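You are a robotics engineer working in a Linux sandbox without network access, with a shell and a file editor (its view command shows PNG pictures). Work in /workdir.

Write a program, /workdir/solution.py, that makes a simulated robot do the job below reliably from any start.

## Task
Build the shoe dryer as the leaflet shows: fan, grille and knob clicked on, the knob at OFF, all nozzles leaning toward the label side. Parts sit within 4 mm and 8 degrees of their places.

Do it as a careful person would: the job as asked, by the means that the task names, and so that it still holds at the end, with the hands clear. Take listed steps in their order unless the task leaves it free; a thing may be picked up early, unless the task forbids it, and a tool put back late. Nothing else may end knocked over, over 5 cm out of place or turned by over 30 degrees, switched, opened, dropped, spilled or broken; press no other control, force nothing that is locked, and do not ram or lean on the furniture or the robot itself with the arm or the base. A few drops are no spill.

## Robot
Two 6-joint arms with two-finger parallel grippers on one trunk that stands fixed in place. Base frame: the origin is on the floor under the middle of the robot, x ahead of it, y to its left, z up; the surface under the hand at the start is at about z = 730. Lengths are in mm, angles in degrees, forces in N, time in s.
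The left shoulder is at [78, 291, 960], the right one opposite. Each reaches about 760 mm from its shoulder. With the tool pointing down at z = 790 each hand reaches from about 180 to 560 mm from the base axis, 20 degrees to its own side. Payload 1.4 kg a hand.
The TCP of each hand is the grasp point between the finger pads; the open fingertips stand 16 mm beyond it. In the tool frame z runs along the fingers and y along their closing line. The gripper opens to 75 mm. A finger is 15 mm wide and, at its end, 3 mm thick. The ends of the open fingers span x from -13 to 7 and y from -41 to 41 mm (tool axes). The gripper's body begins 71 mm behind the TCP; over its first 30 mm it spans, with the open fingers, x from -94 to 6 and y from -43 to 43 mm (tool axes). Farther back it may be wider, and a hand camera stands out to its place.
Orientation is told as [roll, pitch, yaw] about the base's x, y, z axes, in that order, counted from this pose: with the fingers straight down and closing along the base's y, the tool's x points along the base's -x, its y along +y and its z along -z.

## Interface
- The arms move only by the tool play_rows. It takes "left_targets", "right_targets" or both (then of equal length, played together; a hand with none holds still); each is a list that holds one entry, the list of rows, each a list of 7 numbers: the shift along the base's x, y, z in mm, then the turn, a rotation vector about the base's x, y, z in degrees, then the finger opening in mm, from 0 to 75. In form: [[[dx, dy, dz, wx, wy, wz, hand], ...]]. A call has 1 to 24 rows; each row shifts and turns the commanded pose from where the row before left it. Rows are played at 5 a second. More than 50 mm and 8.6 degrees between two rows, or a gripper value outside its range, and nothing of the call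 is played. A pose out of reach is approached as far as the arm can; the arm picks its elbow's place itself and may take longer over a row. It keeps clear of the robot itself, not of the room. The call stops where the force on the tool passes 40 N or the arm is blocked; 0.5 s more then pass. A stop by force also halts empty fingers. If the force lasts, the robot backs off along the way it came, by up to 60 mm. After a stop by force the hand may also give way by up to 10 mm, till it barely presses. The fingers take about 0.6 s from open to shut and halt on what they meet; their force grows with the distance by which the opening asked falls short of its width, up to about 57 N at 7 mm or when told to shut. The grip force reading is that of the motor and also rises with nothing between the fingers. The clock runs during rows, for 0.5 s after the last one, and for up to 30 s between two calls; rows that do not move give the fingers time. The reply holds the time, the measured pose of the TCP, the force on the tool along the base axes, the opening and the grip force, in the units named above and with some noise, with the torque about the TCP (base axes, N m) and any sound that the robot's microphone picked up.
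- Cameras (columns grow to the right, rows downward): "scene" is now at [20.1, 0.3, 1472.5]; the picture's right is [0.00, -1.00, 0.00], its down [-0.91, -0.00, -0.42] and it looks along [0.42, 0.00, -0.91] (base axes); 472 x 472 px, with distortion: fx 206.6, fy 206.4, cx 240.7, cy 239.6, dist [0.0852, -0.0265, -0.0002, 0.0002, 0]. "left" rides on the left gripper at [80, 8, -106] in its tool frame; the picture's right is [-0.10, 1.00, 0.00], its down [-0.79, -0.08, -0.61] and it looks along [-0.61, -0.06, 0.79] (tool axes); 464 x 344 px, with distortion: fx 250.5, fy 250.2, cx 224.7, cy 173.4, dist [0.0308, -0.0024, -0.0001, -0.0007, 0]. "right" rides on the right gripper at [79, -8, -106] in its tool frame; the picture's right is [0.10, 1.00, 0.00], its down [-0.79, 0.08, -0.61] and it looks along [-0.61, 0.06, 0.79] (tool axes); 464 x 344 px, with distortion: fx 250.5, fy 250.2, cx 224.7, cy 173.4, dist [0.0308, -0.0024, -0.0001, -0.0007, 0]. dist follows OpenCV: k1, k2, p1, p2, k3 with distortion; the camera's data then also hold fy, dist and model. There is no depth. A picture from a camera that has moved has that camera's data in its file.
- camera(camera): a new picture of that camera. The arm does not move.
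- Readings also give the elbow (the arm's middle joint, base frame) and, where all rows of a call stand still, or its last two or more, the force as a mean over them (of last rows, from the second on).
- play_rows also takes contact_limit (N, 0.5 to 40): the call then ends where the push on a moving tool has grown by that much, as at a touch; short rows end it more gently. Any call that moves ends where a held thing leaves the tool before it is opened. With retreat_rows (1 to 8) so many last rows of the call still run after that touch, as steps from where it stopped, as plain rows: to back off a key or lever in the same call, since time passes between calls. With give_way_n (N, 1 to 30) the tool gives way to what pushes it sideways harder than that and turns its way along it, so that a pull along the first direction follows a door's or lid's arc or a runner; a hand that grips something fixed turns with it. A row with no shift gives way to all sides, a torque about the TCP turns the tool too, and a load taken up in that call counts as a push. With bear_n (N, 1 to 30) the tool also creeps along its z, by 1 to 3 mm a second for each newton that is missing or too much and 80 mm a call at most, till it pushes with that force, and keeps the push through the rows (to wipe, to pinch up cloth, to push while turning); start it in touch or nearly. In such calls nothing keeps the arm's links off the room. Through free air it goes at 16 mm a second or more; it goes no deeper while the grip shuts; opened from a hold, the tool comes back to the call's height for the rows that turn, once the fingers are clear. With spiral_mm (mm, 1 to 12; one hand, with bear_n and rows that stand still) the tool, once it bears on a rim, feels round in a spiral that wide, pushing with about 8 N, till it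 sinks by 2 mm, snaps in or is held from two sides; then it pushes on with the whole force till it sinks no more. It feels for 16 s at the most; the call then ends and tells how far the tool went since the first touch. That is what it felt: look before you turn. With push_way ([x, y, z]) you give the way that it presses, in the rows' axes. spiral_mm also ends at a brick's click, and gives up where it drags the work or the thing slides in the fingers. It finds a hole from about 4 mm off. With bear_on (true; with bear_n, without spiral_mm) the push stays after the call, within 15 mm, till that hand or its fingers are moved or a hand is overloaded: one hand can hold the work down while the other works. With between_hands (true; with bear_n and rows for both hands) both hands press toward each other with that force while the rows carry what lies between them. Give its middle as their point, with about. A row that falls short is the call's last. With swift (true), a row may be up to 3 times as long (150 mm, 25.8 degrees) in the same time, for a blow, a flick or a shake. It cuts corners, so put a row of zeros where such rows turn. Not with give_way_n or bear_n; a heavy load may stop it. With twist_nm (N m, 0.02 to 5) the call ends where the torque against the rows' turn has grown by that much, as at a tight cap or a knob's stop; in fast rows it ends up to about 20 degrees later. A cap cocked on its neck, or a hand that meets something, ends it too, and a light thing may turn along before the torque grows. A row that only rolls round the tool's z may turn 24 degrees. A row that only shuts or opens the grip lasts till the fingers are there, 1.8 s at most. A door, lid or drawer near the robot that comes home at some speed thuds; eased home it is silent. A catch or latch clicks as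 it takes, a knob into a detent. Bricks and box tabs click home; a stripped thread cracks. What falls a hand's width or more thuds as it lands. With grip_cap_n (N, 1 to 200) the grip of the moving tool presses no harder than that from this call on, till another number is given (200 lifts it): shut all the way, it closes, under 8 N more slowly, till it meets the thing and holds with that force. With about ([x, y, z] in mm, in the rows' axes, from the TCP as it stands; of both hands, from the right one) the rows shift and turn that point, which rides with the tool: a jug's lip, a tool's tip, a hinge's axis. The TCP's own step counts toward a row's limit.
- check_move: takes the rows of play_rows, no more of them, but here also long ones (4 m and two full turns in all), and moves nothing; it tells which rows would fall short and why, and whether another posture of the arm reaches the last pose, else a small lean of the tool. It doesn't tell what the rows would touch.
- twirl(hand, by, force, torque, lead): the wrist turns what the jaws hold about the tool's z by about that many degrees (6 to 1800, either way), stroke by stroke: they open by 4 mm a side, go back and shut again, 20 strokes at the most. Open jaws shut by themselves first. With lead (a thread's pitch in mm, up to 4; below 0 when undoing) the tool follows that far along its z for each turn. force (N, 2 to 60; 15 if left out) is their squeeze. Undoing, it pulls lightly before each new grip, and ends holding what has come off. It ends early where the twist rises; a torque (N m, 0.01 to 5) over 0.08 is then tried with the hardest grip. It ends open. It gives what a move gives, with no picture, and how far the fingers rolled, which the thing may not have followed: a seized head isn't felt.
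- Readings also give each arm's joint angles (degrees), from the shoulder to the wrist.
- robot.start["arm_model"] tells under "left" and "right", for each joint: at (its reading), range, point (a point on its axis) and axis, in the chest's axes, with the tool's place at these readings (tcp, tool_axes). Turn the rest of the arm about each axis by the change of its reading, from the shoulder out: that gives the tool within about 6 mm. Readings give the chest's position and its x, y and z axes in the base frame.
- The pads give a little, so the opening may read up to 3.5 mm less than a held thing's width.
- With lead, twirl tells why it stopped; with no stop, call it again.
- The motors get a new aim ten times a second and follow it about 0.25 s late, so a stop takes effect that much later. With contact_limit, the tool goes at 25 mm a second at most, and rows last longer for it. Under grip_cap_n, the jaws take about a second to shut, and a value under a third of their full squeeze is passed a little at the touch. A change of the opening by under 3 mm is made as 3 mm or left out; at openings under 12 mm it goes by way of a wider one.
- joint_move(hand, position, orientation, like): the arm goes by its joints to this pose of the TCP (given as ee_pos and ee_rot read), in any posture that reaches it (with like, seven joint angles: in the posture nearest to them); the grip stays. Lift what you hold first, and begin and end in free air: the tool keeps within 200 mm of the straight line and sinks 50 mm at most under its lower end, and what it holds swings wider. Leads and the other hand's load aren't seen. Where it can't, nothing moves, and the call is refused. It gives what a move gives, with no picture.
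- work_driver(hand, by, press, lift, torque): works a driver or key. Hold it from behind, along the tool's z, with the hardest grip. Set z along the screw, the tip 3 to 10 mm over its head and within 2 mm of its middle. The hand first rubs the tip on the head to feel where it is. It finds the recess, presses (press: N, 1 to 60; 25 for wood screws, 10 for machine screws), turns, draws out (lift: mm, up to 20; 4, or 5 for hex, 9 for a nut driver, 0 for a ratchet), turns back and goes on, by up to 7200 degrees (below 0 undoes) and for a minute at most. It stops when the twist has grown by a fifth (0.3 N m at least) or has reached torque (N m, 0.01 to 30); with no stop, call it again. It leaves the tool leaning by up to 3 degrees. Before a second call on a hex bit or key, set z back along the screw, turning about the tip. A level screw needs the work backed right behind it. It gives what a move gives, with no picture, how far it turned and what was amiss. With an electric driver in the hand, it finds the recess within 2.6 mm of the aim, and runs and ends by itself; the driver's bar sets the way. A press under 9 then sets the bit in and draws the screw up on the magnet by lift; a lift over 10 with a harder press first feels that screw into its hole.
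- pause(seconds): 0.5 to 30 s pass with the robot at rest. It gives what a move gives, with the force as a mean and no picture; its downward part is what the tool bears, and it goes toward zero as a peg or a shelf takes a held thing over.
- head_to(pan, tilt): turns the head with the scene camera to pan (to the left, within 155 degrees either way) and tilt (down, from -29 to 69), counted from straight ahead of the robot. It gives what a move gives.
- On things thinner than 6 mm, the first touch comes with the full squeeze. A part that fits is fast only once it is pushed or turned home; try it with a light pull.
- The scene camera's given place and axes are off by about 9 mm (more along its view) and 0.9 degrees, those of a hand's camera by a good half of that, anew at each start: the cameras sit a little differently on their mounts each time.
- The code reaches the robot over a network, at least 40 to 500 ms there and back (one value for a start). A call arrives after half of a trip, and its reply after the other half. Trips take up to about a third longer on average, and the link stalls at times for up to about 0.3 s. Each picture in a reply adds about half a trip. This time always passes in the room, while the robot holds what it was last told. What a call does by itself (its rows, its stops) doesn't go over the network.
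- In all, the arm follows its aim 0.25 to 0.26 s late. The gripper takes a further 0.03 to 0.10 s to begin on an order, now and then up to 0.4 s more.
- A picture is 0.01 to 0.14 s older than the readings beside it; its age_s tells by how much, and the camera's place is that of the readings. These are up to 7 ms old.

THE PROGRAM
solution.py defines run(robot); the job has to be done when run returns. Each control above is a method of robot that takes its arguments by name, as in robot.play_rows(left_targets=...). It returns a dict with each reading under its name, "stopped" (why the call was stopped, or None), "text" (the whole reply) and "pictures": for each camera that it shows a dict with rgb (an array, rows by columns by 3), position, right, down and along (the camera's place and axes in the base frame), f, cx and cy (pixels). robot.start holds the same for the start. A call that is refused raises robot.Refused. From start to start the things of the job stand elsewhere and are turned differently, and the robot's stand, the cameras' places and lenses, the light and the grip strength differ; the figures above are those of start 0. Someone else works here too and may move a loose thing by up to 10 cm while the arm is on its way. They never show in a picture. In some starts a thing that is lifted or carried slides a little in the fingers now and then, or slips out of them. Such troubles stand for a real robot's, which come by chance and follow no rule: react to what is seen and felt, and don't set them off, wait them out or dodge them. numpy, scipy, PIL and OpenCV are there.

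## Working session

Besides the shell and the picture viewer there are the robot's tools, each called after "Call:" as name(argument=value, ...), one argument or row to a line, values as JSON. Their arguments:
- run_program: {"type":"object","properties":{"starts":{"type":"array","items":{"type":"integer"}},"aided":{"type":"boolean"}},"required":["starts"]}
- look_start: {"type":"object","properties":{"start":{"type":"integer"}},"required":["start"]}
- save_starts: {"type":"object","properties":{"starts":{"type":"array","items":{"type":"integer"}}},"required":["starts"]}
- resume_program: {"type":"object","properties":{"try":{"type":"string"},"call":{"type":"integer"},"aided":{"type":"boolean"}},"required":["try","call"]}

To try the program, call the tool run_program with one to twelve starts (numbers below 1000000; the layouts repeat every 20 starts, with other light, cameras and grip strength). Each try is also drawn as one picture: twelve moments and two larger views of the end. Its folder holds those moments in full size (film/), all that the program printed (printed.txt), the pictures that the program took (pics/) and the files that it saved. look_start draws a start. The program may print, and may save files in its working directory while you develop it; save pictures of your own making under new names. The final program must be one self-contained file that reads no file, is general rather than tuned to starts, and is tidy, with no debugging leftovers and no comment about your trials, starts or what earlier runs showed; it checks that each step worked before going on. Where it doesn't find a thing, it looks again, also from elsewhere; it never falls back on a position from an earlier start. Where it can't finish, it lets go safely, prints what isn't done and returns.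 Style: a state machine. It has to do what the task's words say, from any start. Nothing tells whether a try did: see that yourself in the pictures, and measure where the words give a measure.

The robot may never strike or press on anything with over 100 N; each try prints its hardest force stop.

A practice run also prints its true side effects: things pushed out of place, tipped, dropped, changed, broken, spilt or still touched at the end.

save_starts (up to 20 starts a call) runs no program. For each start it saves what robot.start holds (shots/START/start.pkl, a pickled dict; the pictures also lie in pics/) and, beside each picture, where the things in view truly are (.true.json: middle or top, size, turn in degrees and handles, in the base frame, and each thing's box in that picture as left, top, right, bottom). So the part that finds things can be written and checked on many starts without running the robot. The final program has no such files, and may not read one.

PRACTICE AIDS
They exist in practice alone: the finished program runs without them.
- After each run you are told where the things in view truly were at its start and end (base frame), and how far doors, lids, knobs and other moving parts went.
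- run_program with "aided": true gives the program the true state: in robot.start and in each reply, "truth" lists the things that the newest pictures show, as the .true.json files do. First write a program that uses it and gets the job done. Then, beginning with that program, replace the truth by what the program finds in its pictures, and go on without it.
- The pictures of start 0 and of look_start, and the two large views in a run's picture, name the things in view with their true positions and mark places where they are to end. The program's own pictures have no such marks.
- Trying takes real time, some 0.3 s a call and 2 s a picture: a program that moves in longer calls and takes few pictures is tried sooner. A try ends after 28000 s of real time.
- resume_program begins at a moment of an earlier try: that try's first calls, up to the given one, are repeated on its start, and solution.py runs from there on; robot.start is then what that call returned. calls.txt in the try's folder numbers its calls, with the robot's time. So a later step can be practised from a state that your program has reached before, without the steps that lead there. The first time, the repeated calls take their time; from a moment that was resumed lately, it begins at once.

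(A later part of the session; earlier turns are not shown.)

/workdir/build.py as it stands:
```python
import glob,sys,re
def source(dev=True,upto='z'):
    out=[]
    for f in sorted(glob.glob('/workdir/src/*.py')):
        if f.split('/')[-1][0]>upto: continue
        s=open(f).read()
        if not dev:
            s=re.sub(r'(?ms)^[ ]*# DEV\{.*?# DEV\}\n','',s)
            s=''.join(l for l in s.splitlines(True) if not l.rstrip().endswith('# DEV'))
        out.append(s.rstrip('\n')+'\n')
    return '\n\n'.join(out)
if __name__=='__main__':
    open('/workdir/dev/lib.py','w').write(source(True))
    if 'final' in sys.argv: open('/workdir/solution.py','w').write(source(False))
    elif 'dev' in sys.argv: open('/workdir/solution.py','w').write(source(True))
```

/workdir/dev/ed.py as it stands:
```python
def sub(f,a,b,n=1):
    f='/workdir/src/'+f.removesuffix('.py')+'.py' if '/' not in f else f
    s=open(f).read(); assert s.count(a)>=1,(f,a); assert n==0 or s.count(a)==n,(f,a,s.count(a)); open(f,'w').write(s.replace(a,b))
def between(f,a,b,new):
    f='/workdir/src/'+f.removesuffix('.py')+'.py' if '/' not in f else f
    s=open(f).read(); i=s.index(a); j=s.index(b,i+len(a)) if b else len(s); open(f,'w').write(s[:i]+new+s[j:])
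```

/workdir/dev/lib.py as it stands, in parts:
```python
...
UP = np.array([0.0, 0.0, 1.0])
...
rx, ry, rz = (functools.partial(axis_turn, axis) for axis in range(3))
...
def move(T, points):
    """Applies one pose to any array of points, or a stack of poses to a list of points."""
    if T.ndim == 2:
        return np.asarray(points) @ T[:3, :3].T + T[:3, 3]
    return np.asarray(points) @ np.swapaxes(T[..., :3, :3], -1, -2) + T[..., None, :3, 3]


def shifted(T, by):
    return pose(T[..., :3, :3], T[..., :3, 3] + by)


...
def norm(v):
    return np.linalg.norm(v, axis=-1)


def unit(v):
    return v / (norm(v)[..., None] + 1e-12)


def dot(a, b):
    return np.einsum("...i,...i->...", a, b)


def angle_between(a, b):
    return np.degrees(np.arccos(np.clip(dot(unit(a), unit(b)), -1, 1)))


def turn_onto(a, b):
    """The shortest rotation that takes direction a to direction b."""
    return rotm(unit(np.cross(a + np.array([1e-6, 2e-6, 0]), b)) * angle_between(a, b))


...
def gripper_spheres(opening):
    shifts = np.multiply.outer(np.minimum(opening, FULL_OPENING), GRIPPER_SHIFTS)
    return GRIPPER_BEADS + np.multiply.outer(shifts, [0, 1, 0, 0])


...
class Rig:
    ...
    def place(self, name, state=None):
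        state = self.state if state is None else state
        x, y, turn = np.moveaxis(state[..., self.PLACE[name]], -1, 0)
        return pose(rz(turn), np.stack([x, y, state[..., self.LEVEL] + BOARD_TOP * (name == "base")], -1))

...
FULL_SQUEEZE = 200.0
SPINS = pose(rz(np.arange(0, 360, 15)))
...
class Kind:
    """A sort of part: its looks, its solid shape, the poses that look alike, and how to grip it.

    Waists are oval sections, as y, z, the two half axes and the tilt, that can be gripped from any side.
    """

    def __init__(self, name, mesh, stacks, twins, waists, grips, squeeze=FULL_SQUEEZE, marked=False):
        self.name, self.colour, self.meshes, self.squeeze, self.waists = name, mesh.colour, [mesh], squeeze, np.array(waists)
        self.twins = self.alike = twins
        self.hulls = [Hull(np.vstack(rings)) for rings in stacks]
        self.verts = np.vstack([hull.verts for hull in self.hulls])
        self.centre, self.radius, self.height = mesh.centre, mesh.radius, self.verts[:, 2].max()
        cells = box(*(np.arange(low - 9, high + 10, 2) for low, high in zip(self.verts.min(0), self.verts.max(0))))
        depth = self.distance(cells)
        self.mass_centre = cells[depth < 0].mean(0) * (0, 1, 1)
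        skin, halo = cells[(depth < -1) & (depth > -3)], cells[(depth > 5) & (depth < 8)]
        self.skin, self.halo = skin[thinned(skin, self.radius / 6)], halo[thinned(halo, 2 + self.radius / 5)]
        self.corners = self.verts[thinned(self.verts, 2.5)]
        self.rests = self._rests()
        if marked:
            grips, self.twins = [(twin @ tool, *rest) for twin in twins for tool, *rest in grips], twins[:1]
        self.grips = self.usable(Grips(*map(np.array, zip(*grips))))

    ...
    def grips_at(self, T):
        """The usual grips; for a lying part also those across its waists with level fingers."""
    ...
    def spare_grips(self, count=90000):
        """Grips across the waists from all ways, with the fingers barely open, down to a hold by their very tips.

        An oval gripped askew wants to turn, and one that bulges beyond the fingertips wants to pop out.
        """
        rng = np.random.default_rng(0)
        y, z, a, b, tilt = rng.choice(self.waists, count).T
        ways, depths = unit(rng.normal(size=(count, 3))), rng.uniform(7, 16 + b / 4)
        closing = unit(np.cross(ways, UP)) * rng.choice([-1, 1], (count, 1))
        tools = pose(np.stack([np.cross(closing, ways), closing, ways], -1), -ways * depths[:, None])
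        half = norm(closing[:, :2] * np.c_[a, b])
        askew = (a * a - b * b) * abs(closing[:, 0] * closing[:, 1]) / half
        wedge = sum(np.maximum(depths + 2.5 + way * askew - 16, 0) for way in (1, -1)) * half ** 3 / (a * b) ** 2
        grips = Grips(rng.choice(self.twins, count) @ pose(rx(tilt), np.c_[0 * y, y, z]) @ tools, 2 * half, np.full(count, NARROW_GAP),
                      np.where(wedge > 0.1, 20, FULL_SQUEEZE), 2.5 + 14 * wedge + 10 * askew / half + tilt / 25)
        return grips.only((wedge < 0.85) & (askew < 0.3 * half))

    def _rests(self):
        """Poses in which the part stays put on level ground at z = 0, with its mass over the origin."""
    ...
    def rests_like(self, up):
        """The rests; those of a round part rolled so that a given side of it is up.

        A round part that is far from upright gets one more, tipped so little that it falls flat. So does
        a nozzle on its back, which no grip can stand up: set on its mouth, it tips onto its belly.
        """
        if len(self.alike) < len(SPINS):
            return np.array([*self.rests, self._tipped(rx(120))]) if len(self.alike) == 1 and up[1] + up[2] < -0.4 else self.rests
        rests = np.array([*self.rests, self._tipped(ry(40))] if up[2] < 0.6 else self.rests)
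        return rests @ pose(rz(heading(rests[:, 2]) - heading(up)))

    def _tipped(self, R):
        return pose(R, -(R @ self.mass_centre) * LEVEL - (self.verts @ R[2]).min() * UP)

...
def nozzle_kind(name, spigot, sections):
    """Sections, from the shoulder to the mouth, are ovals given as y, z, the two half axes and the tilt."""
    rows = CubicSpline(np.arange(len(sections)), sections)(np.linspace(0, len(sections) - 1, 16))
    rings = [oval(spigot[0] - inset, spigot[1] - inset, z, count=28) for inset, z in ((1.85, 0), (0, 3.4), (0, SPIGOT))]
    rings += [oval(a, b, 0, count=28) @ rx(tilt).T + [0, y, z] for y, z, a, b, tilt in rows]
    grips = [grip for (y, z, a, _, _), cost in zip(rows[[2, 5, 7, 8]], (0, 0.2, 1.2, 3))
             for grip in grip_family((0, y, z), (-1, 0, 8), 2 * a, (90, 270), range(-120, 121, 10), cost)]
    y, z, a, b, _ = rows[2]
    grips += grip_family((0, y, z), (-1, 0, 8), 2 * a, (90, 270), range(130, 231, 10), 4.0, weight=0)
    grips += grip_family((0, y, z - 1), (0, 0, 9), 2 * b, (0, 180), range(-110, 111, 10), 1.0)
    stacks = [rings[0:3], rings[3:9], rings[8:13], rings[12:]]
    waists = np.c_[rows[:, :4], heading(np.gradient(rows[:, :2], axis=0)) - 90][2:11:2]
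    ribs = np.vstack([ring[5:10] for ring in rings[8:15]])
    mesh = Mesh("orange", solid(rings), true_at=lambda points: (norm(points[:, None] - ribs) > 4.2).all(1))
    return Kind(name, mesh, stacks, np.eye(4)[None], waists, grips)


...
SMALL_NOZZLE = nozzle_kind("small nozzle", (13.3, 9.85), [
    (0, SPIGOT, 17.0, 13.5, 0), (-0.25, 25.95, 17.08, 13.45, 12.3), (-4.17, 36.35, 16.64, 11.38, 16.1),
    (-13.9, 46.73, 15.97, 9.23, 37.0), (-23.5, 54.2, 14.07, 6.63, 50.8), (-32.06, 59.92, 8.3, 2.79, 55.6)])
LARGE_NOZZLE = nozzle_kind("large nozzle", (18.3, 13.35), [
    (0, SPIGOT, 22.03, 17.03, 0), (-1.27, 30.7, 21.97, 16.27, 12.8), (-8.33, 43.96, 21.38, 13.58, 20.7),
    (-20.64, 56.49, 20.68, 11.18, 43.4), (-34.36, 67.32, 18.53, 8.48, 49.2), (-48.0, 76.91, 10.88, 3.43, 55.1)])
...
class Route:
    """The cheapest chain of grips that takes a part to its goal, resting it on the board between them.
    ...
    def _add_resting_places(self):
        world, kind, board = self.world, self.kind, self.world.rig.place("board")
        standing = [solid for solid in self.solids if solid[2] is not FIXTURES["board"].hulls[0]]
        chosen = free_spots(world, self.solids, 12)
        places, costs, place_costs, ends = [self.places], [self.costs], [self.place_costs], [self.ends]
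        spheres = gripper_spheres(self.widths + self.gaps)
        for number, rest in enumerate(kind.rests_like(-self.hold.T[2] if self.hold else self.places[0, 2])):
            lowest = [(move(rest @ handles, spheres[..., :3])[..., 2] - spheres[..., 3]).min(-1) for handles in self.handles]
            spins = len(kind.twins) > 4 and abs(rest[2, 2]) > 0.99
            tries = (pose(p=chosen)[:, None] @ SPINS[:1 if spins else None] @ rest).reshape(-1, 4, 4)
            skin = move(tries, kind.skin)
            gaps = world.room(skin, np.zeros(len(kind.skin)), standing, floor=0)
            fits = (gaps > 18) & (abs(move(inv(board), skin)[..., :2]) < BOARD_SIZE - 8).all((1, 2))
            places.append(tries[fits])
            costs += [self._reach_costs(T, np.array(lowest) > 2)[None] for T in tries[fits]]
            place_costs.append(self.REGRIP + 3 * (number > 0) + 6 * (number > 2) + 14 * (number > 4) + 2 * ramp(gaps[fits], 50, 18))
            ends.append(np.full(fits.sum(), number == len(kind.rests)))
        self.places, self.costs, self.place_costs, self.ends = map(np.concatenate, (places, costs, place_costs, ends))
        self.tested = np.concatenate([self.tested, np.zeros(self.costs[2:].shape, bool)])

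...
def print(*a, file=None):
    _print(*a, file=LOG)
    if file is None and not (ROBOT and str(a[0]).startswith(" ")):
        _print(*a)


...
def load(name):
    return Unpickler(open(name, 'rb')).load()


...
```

View /workdir/v/a.png

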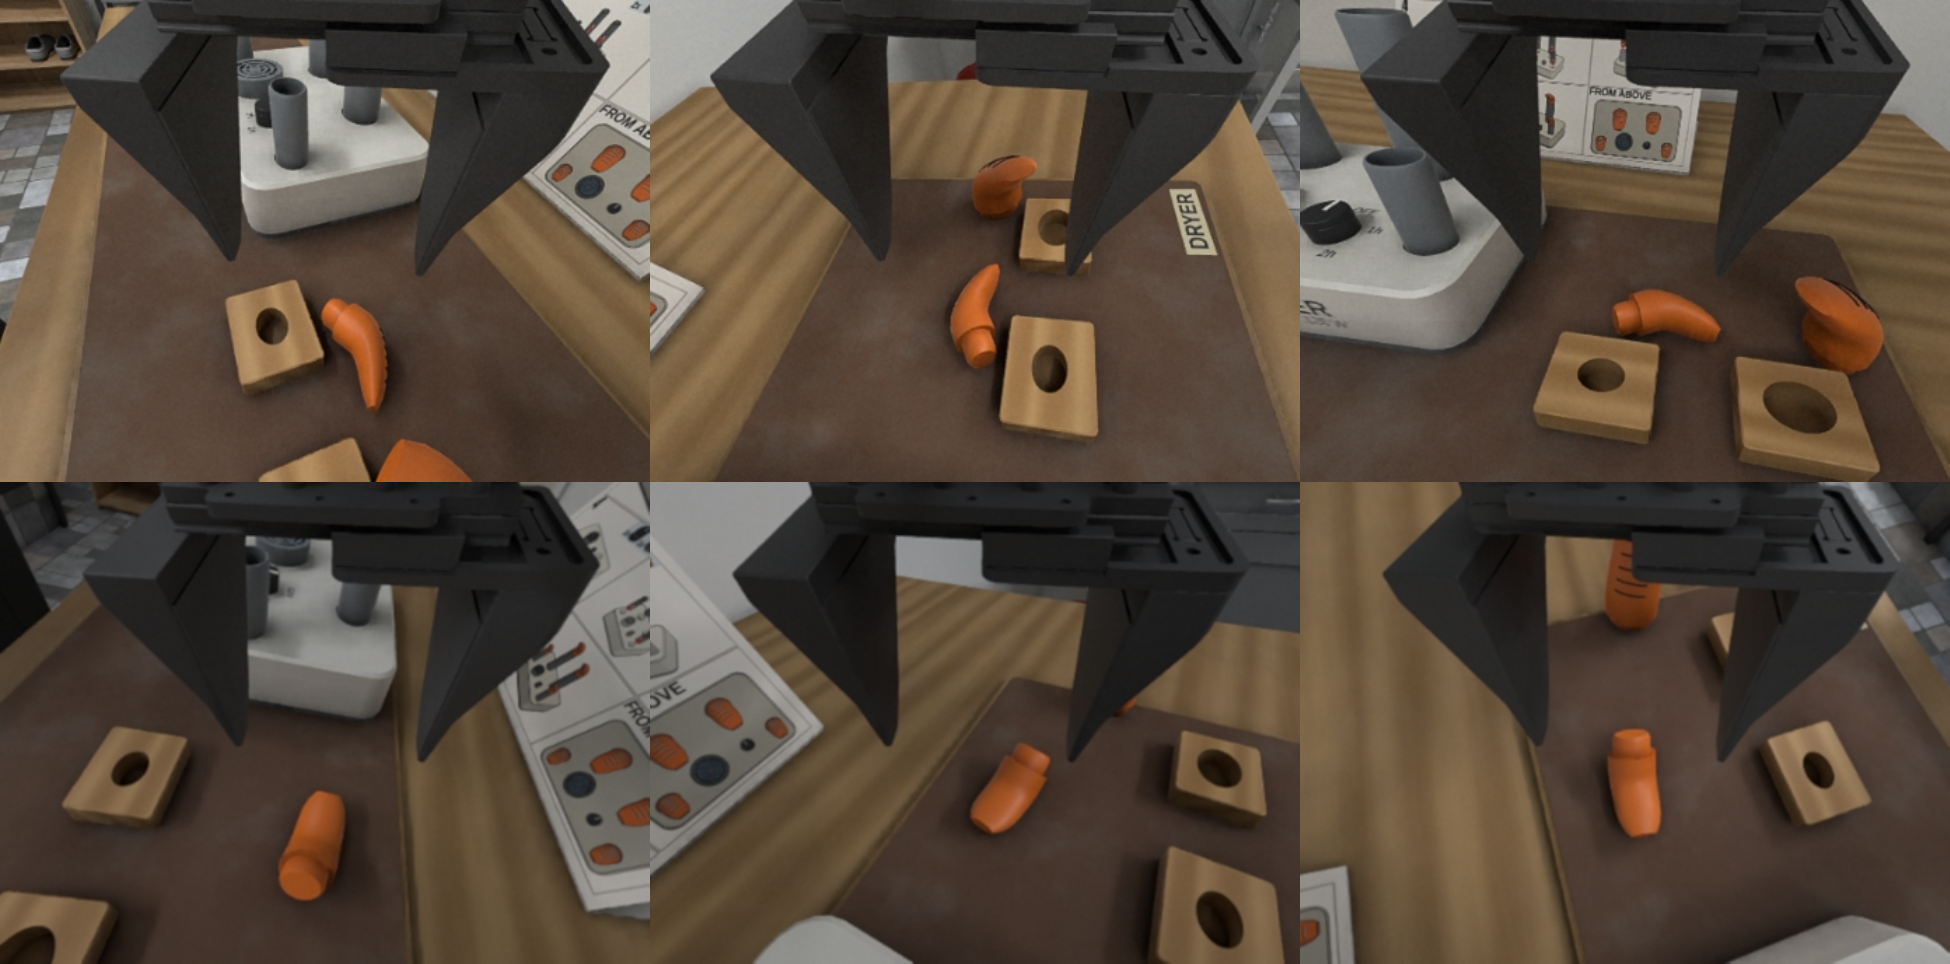

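View /workdir/v/b.png

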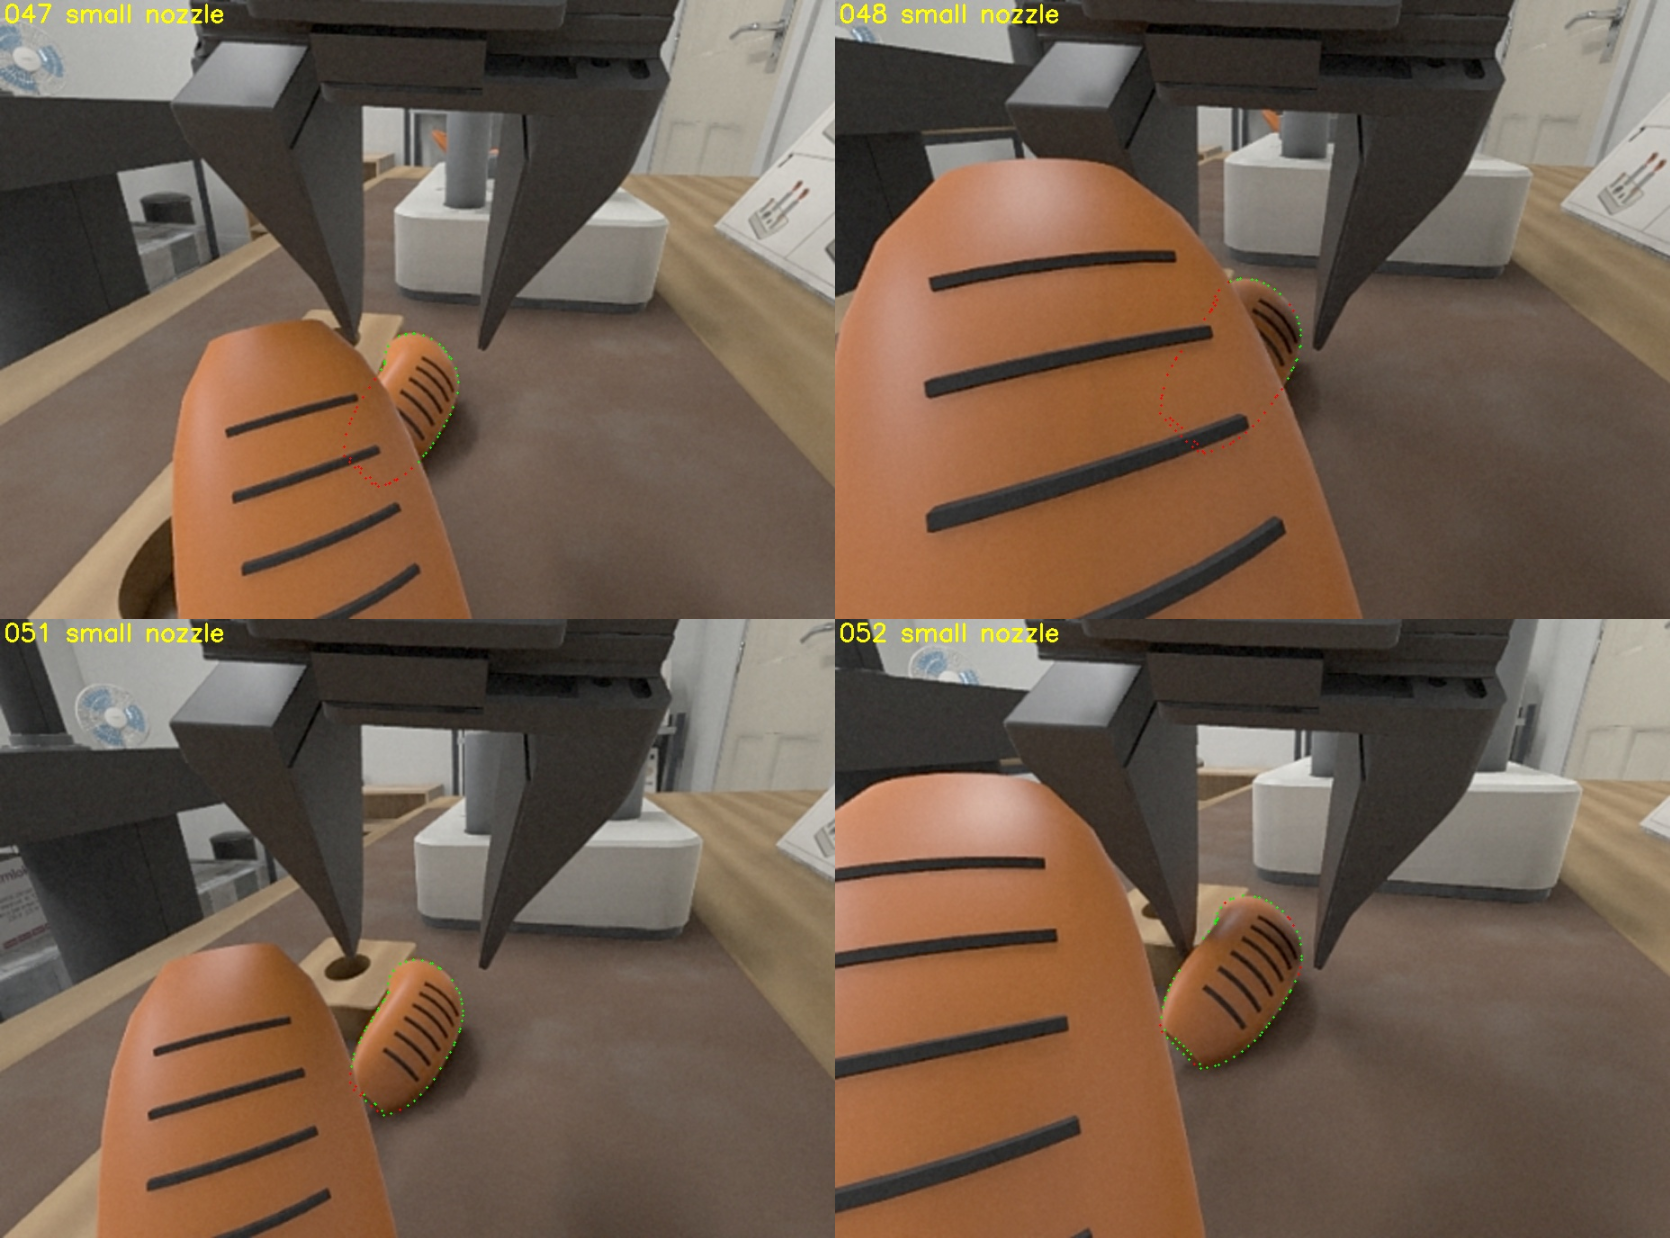

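```bash
cd /workdir/dev && cat > t74.py <<'E'
from t36 import *
import lib,time
for k in (SMALL_NOZZLE,LARGE_NOZZLE): print(k.name,[r[2,:3].round(2).tolist() for r in k.rests])
for a in sys.argv[1:]:
    job=lib.load('/workdir/runs/'+a);w=job.world;B=job.rig.place('base');seat=next(s for s in job.seats if s.part is None)
    p=next(p for p in w.parts if p.kind is seat.kind and p.fitted is None)
    n=[0];old=Route._chain
    def ch(s,v):
        n[0]+=1;return old(s,v)
    Route._chain=ch;t=time.time()
    r=Route(w,p,B@seat.T,seat.depth,None,(),True);Route._chain=old
    print(a,'iters',n[0],'time',round(time.time()-t,1),'places',len(r.places),'grips',len(r.grips),r.leg and r.chain)
    ups=r.places[:,2,:3].round(2)
    via=r.costs.min(1)
    src=np.isfinite(via[0]);goal=np.isfinite(via[1])
    for u in np.unique(ups[2:],axis=0):
        m=(ups==u).all(1);m[:2]=False;f=np.isfinite(via[m])
        print('  rest',u,m.sum(),'end',r.ends[m][0],'grips finite',f.any(0).sum(),'shared with src',(f.any(0)&src).sum(),'with goal',(f.any(0)&goal).sum())
E
python3 t74.py 045_start25/state873.pkl 045_start38/state820.pkl
```

```text
small nozzle [[-0.0, -0.0, 1.0], [-0.0, 0.92, 0.4], [-0.0, -0.75, -0.66], [0.99, 0.14, 0.0], [-0.99, 0.14, 0.0]]
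large nozzle [[-0.0, -0.0, 1.0], [-0.0, -0.73, -0.69], [-0.0, 0.89, 0.46], [0.99, 0.1, 0.0], [-0.99, 0.1, 0.0]]
045_start25/state873.pkl iters 14 time 9.4 places 1289 grips 436 None
  rest [-0.99  0.14  0.  ] 252 end False grips finite 154 shared with src 57 with goal 0
  rest [-0.   -0.75 -0.66] 243 end False grips finite 42 shared with src 0 with goal 1
  rest [-0. -0.  1.] 288 end False grips finite 240 shared with src 0 with goal 59
  rest [-0.    0.92  0.4 ] 252 end False grips finite 144 shared with src 0 with goal 0
  rest [0.99 0.14 0.  ] 252 end False grips finite 54 shared with src 0 with goal 12
045_start38/state820.pkl iters 6 time 8.7 places 1645 grips 518 None
  rest [-0.99  0.14  0.  ] 268 end False grips finite 16 shared with src 0 with goal 0
  rest [-0.   -0.75 -0.66] 263 end False grips finite 146 shared with src 59 with goal 0
  rest [-0. -0.  1.] 288 end False grips finite 328 shared with src 0 with goal 83
  rest [ 0.    0.87 -0.5 ] 288 end True grips finite 170 shared with src 0 with goal 0
  rest [-0.    0.92  0.4 ] 268 end False grips finite 216 shared with src 0 with goal 0
  rest [0.99 0.14 0.  ] 268 end False grips finite 46 shared with src 0 with goal 18
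```

```bash
cd /workdir/dev && cat > t75.py <<'E'
from lib import *
for k in (SMALL_NOZZLE,LARGE_NOZZLE):
    g=k.grips;sp=gripper_spheres(g.widths+g.gaps)
    rests=list(k.rests)+[k._tipped(rx(120))]
    low=np.array([(move(r@g.tools,sp[...,:3])[...,2]-sp[...,3]).min(-1) for r in rests])
    print(k.name,len(g.tools),[r[2,:3].round(2).tolist() for r in rests])
    for i in range(len(rests)):
        print('  ',i,[ (int((np.minimum(low[i],low[j])>2).sum()),round(float(np.minimum(low[i],low[j]).max()),1)) for j in range(len(rests))])
    yc=np.flatnonzero((abs(g.tools[:,1,1])>.9)&(g.tools[:,0,2]<0))
    for i in yc: print('    ',round(float(angle_between(-g.tools[i,:3,2],UP))),g.tools[i,:3,1].round(),low[[0,3],i].round(1),end=';')
    print()
E
python3 t75.py; cat ../src/g_world.py | sed -n 1,100p; grep -n "def gripper_spheres" -B22 -A16 ../src/c_fixtures.py
```

```text
small nozzle 238 [[-0.0, -0.0, 1.0], [-0.0, 0.92, 0.4], [-0.0, -0.75, -0.66], [0.99, 0.14, 0.0], [-0.99, 0.14, 0.0], [0.0, 0.87, -0.5]]
   0 [(88, 35.2), (28, 9.8), (0, -28.8), (0, -27.4), (0, -27.4), (0, -8.4)]
   1 [(28, 9.8), (72, 10.4), (0, -62.4), (0, -25.9), (0, -25.9), (36, 10.4)]
   2 [(0, -28.8), (0, -62.4), (20, 8.1), (0, -34.3), (0, -34.3), (0, -5.1)]
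   3 [(0, -27.4), (0, -25.9), (0, -34.3), (8, 7.1), (0, -25.9), (0, -0.4)]
   4 [(0, -27.4), (0, -25.9), (0, -34.3), (0, -25.9), (8, 7.1), (0, -0.4)]
   5 [(0, -8.4), (36, 10.4), (0, -5.1), (0, -0.4), (0, -0.4), (59, 38.5)]
# ---------------------------------------------------------------- keeping clear


class World:
    """The table, the fixtures and the parts, as obstacles."""

    REACH = 60.0

    def __init__(self, rig):
        self.rig, self.parts, self.table, self.refuted = rig, [], None, []
        self.unknown_below = TABLE_LEVEL + 150

    def solids(self, skip=()):
        """Every obstacle as (owner, pose, hull)."""
        found = [("trunk", np.eye(4), hull) for hull in (TRUNK, *SHOULDERS)]
        for name, fixture in FIXTURES.items():
            T = self.rig.place(name)
            found += [(name, T, hull) for hull in fixture.hulls]
        found += [(part, part.T, hull) for part in self.parts if part.T is not None for hull in part.kind.hulls]
        return [solid for solid in found if solid[0] not in skip]

    def carry_fitted(self):
        """Keeps the fitted parts on the base as its estimated place changes."""
        for part in self.parts:
            if part.fitted is not None:
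                part.T = self.rig.place("base") @ part.fitted

    def ground(self, points):
        """Height of what a loose part would rest on under points: the table, the board, a holder or the base."""
        on_board, on_base = (move(inv(self.rig.place(name)), points)[..., :2] for name in ("board", "base"))
        height = BOARD_TOP * (abs(on_board) < BOARD_SIZE).all(-1)
        near = (abs(on_board[..., 1] - BLOCKS[0][1]) < 25)
        for x, y, a, b in BLOCKS:
            on_block = near & (abs(on_board[..., 0] - x) < 31)
            height[on_block] = np.where(norm((on_board[on_block] - (x, y)) / (a + 5, b + 5)) < 1, BLOCK_TOP - SPIGOT, BLOCK_TOP)
        height[(abs(on_base) < (137, 82)).all(-1)] = BOARD_TOP + BASE_TOP
        return self.rig.level + height

    def grounded(self, kind, T):
        """Poses raised or lowered till the part touches the ground."""
        corners = move(T, kind.corners)
        return shifted(T, (self.ground(corners) - corners[..., 2]).max(-1)[..., None] * UP)

    def likelihood(self, kind, T):
        """How likely a loose part is to lie so: hardly in the air, over a hole, on the fan's hub, or where it was looked for in vain."""
        holes = move(self.rig.place("base"), [hole.mean(0) for hole in HOLES])
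        doubts = [0.5 * (norm((holes - move(T, kind.centre)) * LEVEL).min() < 14), 0.4 * (kind is FAN and T[2, 2] < -0.4),
                  0.2 * any(other is kind and kind.same(T, place, 8, 20) for other, place in self.refuted)]
        return ramp(abs(self.grounded(kind, T)[2, 3] - T[2, 3]), 22, 5) * np.prod(1 - np.array(doubts))

    def room(self, centres, radii, solids, floor=None):
        """For each set of spheres, the gap to the nearest obstacle; gaps over REACH are not told apart."""
        floor = self.rig.level if floor is None else floor
        gaps = np.minimum((centres[..., 2] - radii).min(-1) - floor, self.REACH)
        lows, highs = (centres - radii[:, None]).min(-2), (centres + radii[:, None]).max(-2)
        for owner, T, hull in solids:
            corners = move(T, hull.verts)
            low, high = corners.min(0), corners.max(0)
            sets = np.flatnonzero(np.maximum(low - highs, lows - high).max(-1) < gaps)
            if len(sets):
                apart = np.maximum(low - centres[sets], centres[sets] - high).max(-1) - radii
                rows, columns = np.nonzero(apart < gaps[sets, None])
                points = move(inv(T), centres[sets[rows], columns])
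                distance = hull.distance(points)
                if owner == "base":
                    distance = base_distance(points, distance)
                np.minimum.at(gaps, sets[rows], distance - radii[columns])
        return gaps

    def clearance(self, side, tools, opening, solids, load=None):
        """Gap between the obstacles and an arm at these tool poses, with a load's spheres in the tool frame."""
        spheres = gripper_spheres(opening)
        centres, radii = self.rig.links(side, self.rig.aim(side, tools, rough=True))
        centres, radii = [move(tools, spheres[..., :3]), centres[:, 3:]], [GRIPPER_BEADS[:, 3], radii[3:]]
        if load is not None:
            centres.append(move(tools, load[:, :3]))
            radii.append(load[:, 3])
        guard = TRUNK.distance(move(tools, GUARDED)).min(-1) - 4
        return np.minimum(self.room(np.concatenate(centres, 1), np.concatenate(radii), solids), guard)

    def headroom(self, tools):
        """How far a gripper stays above the height that parts not yet found may have."""
        spheres = gripper_spheres(FULL_OPENING)
        return (move(tools, spheres[:, :3])[..., 2] - spheres[:, 3]).min(-1) - self.unknown_below

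    def in_sight(self, eyes, target, solids):
        """Which eyes have a free line to the target."""
        line = target + (eyes - target)[:, None] * np.linspace(0.12, 1, 16)[:, None]
        gaps = np.full(len(eyes), np.inf)
        for _, T, hull in solids:
            gaps = np.minimum(gaps, hull.distance(move(inv(T), line)).min(-1))
        return gaps > 4


def base_distance(points, to_box):
    """Adds the well, its rim and the knob's shaft to the distance from the base's box."""
    from_well, height = norm(points[:, :2] - WELL), points[:, 2]
    rim = np.maximum(abs(from_well - 24) - 1.5, height - WELL_RIM)
    shaft = np.maximum(norm(points[:, :2] - KNOB_SHAFT) - 3, height - BASE_TOP - 11)
    return np.minimum(np.minimum(rim, shaft), np.maximum(to_box, 22.8 - from_well))
29-    pieces = [rings[i:i + 2].reshape(-1, 3) * [1, side, 1] for i in range(4) for side in (1, -1)]
30-    pieces += [box((-100, 11), (side * (opening / 2 - 1), side * (opening / 2 + 26)), (-70, -51)) for side in (1, -1)]
31-    return pieces + [box((-100, 10), (-46, 46), (-90, -57)), box((-100, 0), (-45, 45), (-150, -85))]
32-
33-
34-def gripper_beads():
35-    """Spheres that cover the gripper, and how far each shifts along y with the opening."""
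36-    rings = FINGER_RINGS[::-1]
37-    finger = [bead_sheet(rings[0, [k, k + 1]], rings[1, [k, k + 1]], 0.3, 4.5) for k in (-1, 1)]
38-    finger += [bead_sheet(rings[i, [k, k + 1]], rings[i + 1, [k, k + 1]], 1.0, 8) for i in (1, 2, 3) for k in (-1, 1)]
39-    finger += [bead_sheet([(3, 19, -62), (-88, 19, -62)], [(3, -20, -62), (-88, -20, -62)], 8.5, 13)]
40-    finger = np.vstack(finger)
41-    body = [bead_sheet([(-4, -33, -77), (-95, -33, -77)], [(-4, 33, -77), (-95, 33, -77)], 13, 18),
42-            beads((-88, -20, -95), (-88, 20, -95), 20, 20), beads((-44, 0, -105), (-44, 0, -185), 36, 20),
43-            beads((0, 0, -110), (64, 0, -120), 12, 12), beads((85, -8, -115), (85, 8, -115), 22, 16)]
44-    shifts = np.r_[np.full(len(finger), 0.5), np.full(len(finger), -0.5), np.zeros(sum(map(len, body)))]
45-    return np.vstack([finger, finger * [1, -1, 1, 1], *body]), shifts
46-
47-
48-GRIPPER_BEADS, GRIPPER_SHIFTS = gripper_beads()
49-
50-
51:def gripper_spheres(opening):
52-    shifts = np.multiply.outer(np.minimum(opening, FULL_OPENING), GRIPPER_SHIFTS)
53-    return GRIPPER_BEADS + np.multiply.outer(shifts, [0, 1, 0, 0])
54-
55-
56-def arm_beads(side, q):
57-    """Spheres that cover the arm from the shoulder to the wrist's motors."""
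58-    _, (shoulder, elbow, pitch, swing), outward = arm_chain(side, q)
59-    links = [(shoulder, elbow, 48, 6), (elbow, pitch, 56, 6), (pitch, pitch + 60 * outward, 42, 2),
60-             (swing + 45 * outward, swing + 80 * outward, 42, 2)]
61-    centres = np.concatenate([np.linspace(a, b, count, axis=-2) for a, b, _, count in links], -2)
62-    return centres, np.concatenate([np.full(count, radius) for _, _, radius, count in links])
63-
64-
65-TRUNK = Hull(box((-90, 162), (-437, 437), (788, 862)))
66-SHOULDERS = [Hull(np.vstack([oval(62, 62, z, *arm_root(side)[:2], count=12) for z in (860, 990)])) for side in SIDE]
67-# The robot keeps these corners of the fully opened gripper off its trunk, whatever the opening.Traceback (most recent call last):
  File "/workdir/dev/t75.py", line 10, in <module>
    for i in yc: print('    ',round(float(angle_between(-g.tools[i,:3,2],UP))),g.tools[i,:3,1].round(),low[[0,3],i].round(1),end=';')
                 ~~~~~^^^^^^^^^^^^^^^^^^^^^^^^^^^^^^^^^^^^^^^^^^^^^^^^^^^^^^^^^^^^^^^^^^^^^^^^^^^^^^^^^^^^^^^^^^^^^^^^^^^^^^^^^^^^^^^
TypeError: print() got an unexpected keyword argument 'end'
```

```bash
cd /workdir/dev && cat > t76.py <<'E'
from lib import *
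ims=[]
for k in (SMALL_NOZZLE,LARGE_NOZZLE):
    V=k.verts-k.mass_centre;V=V[ConvexHull(V).vertices]
    az,el=np.meshgrid(np.radians(np.arange(-180,180,2.)),np.radians(np.arange(0,90.1,2.)))
    up=np.stack([np.sin(el),np.cos(el)*np.sin(az),np.cos(el)*np.cos(az)],-1);u=up.reshape(-1,3).copy()
    h=-(u@V.T).min(1)
    for i in range(1500):
        v=V[(u@V.T).argmin(1)];g=v-dot(v,u)[:,None]*u
        u=unit(u+0.01*g/np.maximum(norm(g),2)[:,None])
    R=k.rests[:,2,:3];lab=(u@R.T).argmax(1);lab[(u@R.T).max(1)<.9]=5
    col=np.array([(0,255,0),(255,0,0),(0,0,255),(0,255,255),(0,255,255),(255,255,255)])
    if k is LARGE_NOZZLE: col[[1,2]]=col[[2,1]]
    im=(col[lab]*(0.6+0.4*((h//2)%2))[:,None]).reshape(*az.shape,3).astype(np.uint8)
    im=cv2.resize(im,None,fx=8,fy=8,interpolation=cv2.INTER_NEAREST)
    for a in range(-180,180,30): cv2.line(im,((a+180)*4,0),((a+180)*4,400),(0,0,0),1);cv2.putText(im,str(a),((a+180)*4+2,14),0,.5,(255,255,255),1)
    for e in range(0,90,15): cv2.line(im,(0,e*4),(1440,e*4),(0,0,0),1);cv2.putText(im,str(e),(2,e*4+30),0,.5,(255,255,255),1)
    ims.append(im);print(k.name,k.mass_centre.round(1),[round(float(-(V@r).min()),1) for r in R])
cv2.imwrite('/workdir/v/a.png',np.vstack(ims))
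E
python3 t76.py
```

```text
small nozzle [ 0.  -5.7 30.9] [30.9, 14.9, 15.0, 17.0, 17.0]
large nozzle [ 0.  -9.8 37.6] [37.6, 18.0, 18.9, 21.7, 21.7]
```

View /workdir/v/a.png

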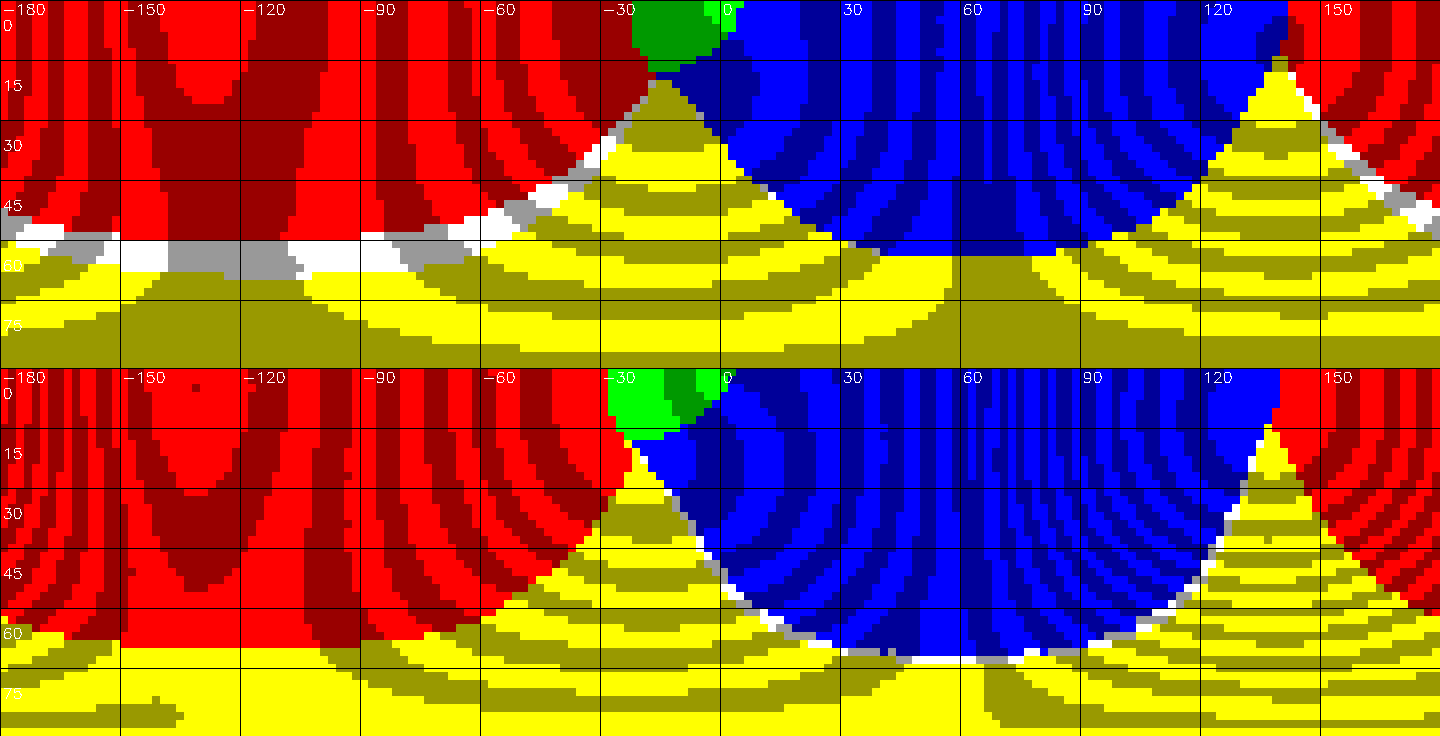

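```bash
cd /workdir/dev && cat > /tmp/e1.py <<'E'
from ed import *
sub('f_parts','''    Waists are oval sections, as y, z, the two half axes and the tilt, that can be gripped from any side.
    """

    def __init__(self, name, mesh, stacks, twins, waists, grips, squeeze=FULL_SQUEEZE, marked=False):
''','''    Waists are oval sections, as y, z, the two half axes and the tilt, that can be gripped from any side.
    Set down with one of its topples pointing up, the part falls into a rest from which it can be stood up.
    """

    def __init__(self, name, mesh, stacks, twins, waists, grips, squeeze=FULL_SQUEEZE, marked=False, topples=()):
''')
sub('f_parts','''        self.rests = self._rests()
''','''        self.rests = self._rests()
        self.tipped = [shifted(self._tipped(turn_onto(unit(np.array(up)), UP)), 4 * UP) for up in topples]
''')
between('f_parts','''        """The rests; those of a round part rolled''','''        rests = np.array([*self.rests, self._tipped(ry(40))]''','''        """The rests and then the tipped poses; those of a round part rolled so that a given side of it is up.

        A round part that is far from upright gets a pose that is tipped so little that it falls flat.
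        """
        if len(self.alike) < len(SPINS):
            return np.array([*self.rests, *self.tipped])
''')
sub('f_parts','range(130, 231, 10), 4.0, weight=0)','(130, 140, 150, *range(160, 201, 4)), 2.5, weight=0)')
sub('f_parts','''    return Kind(name, mesh, stacks, np.eye(4)[None], waists, grips)
''','''    return Kind(name, mesh, stacks, np.eye(4)[None], waists, grips, topples=[(0, 0.82, -0.57), (0.62, 0.45, 0.65), (-0.62, 0.45, 0.65)])
''')
sub('f_parts','2.5 + 14 * wedge + 10 * askew / half + tilt / 25','2.5 + 14 * wedge + 35 * askew / half + tilt / 25')
sub('j_plan','+ 6 * (number > 2) + 14 * (number > 4) +','+ 6 * (number > 2) + 5 * (number > 4) +')
sub('j_plan','ends.append(np.full(fits.sum(), number == len(kind.rests)))','ends.append(np.full(fits.sum(), number >= len(kind.rests)))')
E
PYTHONPATH=. python3 /tmp/e1.py && cd .. && python3 build.py && cd dev && cat > t75.py <<'E'
from lib import *
for k in (SMALL_NOZZLE,LARGE_NOZZLE):
    rests=list(k.rests)+k.tipped
    print(k.name,[r[2,:3].round(2).tolist() for r in rests])
    for i in range(len(k.rests)):
        g=k.grips_at(k.rests[i]);sp=gripper_spheres(g.widths+g.gaps)
        low=np.array([(move(r@g.tools,sp[...,:3])[...,2]-sp[...,3]).min(-1) for r in rests])
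        print('  ',i,len(g.tools),[ (int((np.minimum(low[i],low[j])>2).sum()),round(float(np.minimum(low[i],low[j]).max()),1)) for j in range(len(rests))])
E
python3 t75.py;python3 t74.py 045_start25/state873.pkl 045_start38/state820.pkl
```

```text
small nozzle [[-0.0, -0.0, 1.0], [-0.0, 0.92, 0.4], [-0.0, -0.75, -0.66], [0.99, 0.14, 0.0], [-0.99, 0.14, 0.0], [0.0, 0.82, -0.57], [0.62, 0.45, 0.65], [-0.62, 0.45, 0.65]]
   0 244 [(88, 35.2), (28, 9.8), (0, -28.8), (0, -27.4), (0, -27.4), (0, -12.0), (42, 11.4), (42, 11.4)]
   1 344 [(40, 9.8), (108, 10.4), (0, -62.4), (0, -25.8), (0, -25.8), (54, 10.4), (50, 8.6), (50, 8.6)]
   2 344 [(0, -28.8), (0, -62.4), (34, 8.1), (0, -34.6), (0, -34.6), (2, 5.2), (0, -49.4), (0, -49.4)]
   3 262 [(0, -27.4), (0, -25.9), (0, -34.6), (17, 9.5), (0, -25.9), (4, 8.6), (5, 8.3), (0, -25.9)]
   4 262 [(0, -27.4), (0, -25.9), (0, -34.6), (0, -25.9), (17, 9.5), (4, 8.6), (0, -25.9), (5, 8.3)]
large nozzle [[-0.0, -0.0, 1.0], [-0.0, -0.73, -0.69], [-0.0, 0.89, 0.46], [0.99, 0.1, 0.0], [-0.99, 0.1, 0.0], [0.0, 0.82, -0.57], [0.62, 0.45, 0.65], [-0.62, 0.45, 0.65]]
   0 230 [(85, 44.1), (0, -31.5), (38, 14.9), (0, -27.6), (0, -27.6), (0, -1.6), (57, 15.1), (57, 15.1)]
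   1 270 [(0, -31.5), (42, 10.7), (0, -67.4), (0, -33.7), (0, -33.7), (8, 10.0), (0, -45.2), (0, -45.2)]
   2 270 [(46, 14.9), (0, -67.4), (100, 15.4), (0, -28.6), (0, -28.6), (51, 15.1), (73, 13.2), (73, 13.2)]
   3 246 [(0, -27.6), (0, -28.4), (0, -28.6), (14, 14.4), (0, -28.6), (8, 13.8), (5, 12.3), (0, -28.6)]
   4 232 [(0, -27.6), (0, -33.7), (0, -28.6), (0, -28.6), (7, 12.6), (2, 11.3), (0, -28.6), (4, 12.3)]
small nozzle [[-0.0, -0.0, 1.0], [-0.0, 0.92, 0.4], [-0.0, -0.75, -0.66], [0.99, 0.14, 0.0], [-0.99, 0.14, 0.0]]
large nozzle [[-0.0, -0.0, 1.0], [-0.0, -0.73, -0.69], [-0.0, 0.89, 0.46], [0.99, 0.1, 0.0], [-0.99, 0.1, 0.0]]
045_start25/state873.pkl iters 6 time 10.0 places 2063 grips 442 [('right', [499.0, -273.0, 757.0], 12), ('right', [342.0, -35.0, 752.0], 59)]
  rest [-0.99  0.14  0.  ] 252 end False grips finite 154 shared with src 57 with goal 10
  rest [-0.62  0.45  0.65] 243 end True grips finite 220 shared with src 39 with goal 21
  rest [-0.   -0.75 -0.66] 243 end False grips finite 48 shared with src 0 with goal 2
  rest [-0. -0.  1.] 288 end False grips finite 244 shared with src 0 with goal 66
  rest [ 0.    0.82 -0.57] 288 end True grips finite 150 shared with src 6 with goal 0
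  rest [-0.    0.92  0.4 ] 252 end False grips finite 144 shared with src 0 with goal 0
  rest [0.62 0.45 0.65] 243 end True grips finite 164 shared with src 0 with goal 30
  rest [0.99 0.14 0.  ] 252 end False grips finite 54 shared with src 0 with goal 17
045_start38/state820.pkl iters 51 time 17.0 places 2171 grips 524 [('right', [520.0, -369.0, 771.0], 1), ('right', [326.0, -33.0, 771.0], 1), ('right', [326.0, -33.0, 771.0], 49), ('right', [322.0, -148.0, 805.0], 55)]
  rest [-0.99  0.14  0.  ] 268 end False grips finite 16 shared with src 0 with goal 0
  rest [-0.62  0.45  0.65] 263 end True grips finite 174 shared with src 0 with goal 20
  rest [-0.   -0.75 -0.66] 263 end False grips finite 148 shared with src 50 with goal 0
  rest [-0. -0.  1.] 288 end False grips finite 330 shared with src 0 with goal 81
  rest [ 0.    0.82 -0.57] 288 end True grips finite 182 shared with src 0 with goal 0
  rest [-0.    0.92  0.4 ] 268 end False grips finite 216 shared with src 0 with goal 0
  rest [0.62 0.45 0.65] 263 end True grips finite 206 shared with src 0 with goal 38
  rest [0.99 0.14 0.  ] 268 end False grips finite 48 shared with src 0 with goal 18
```

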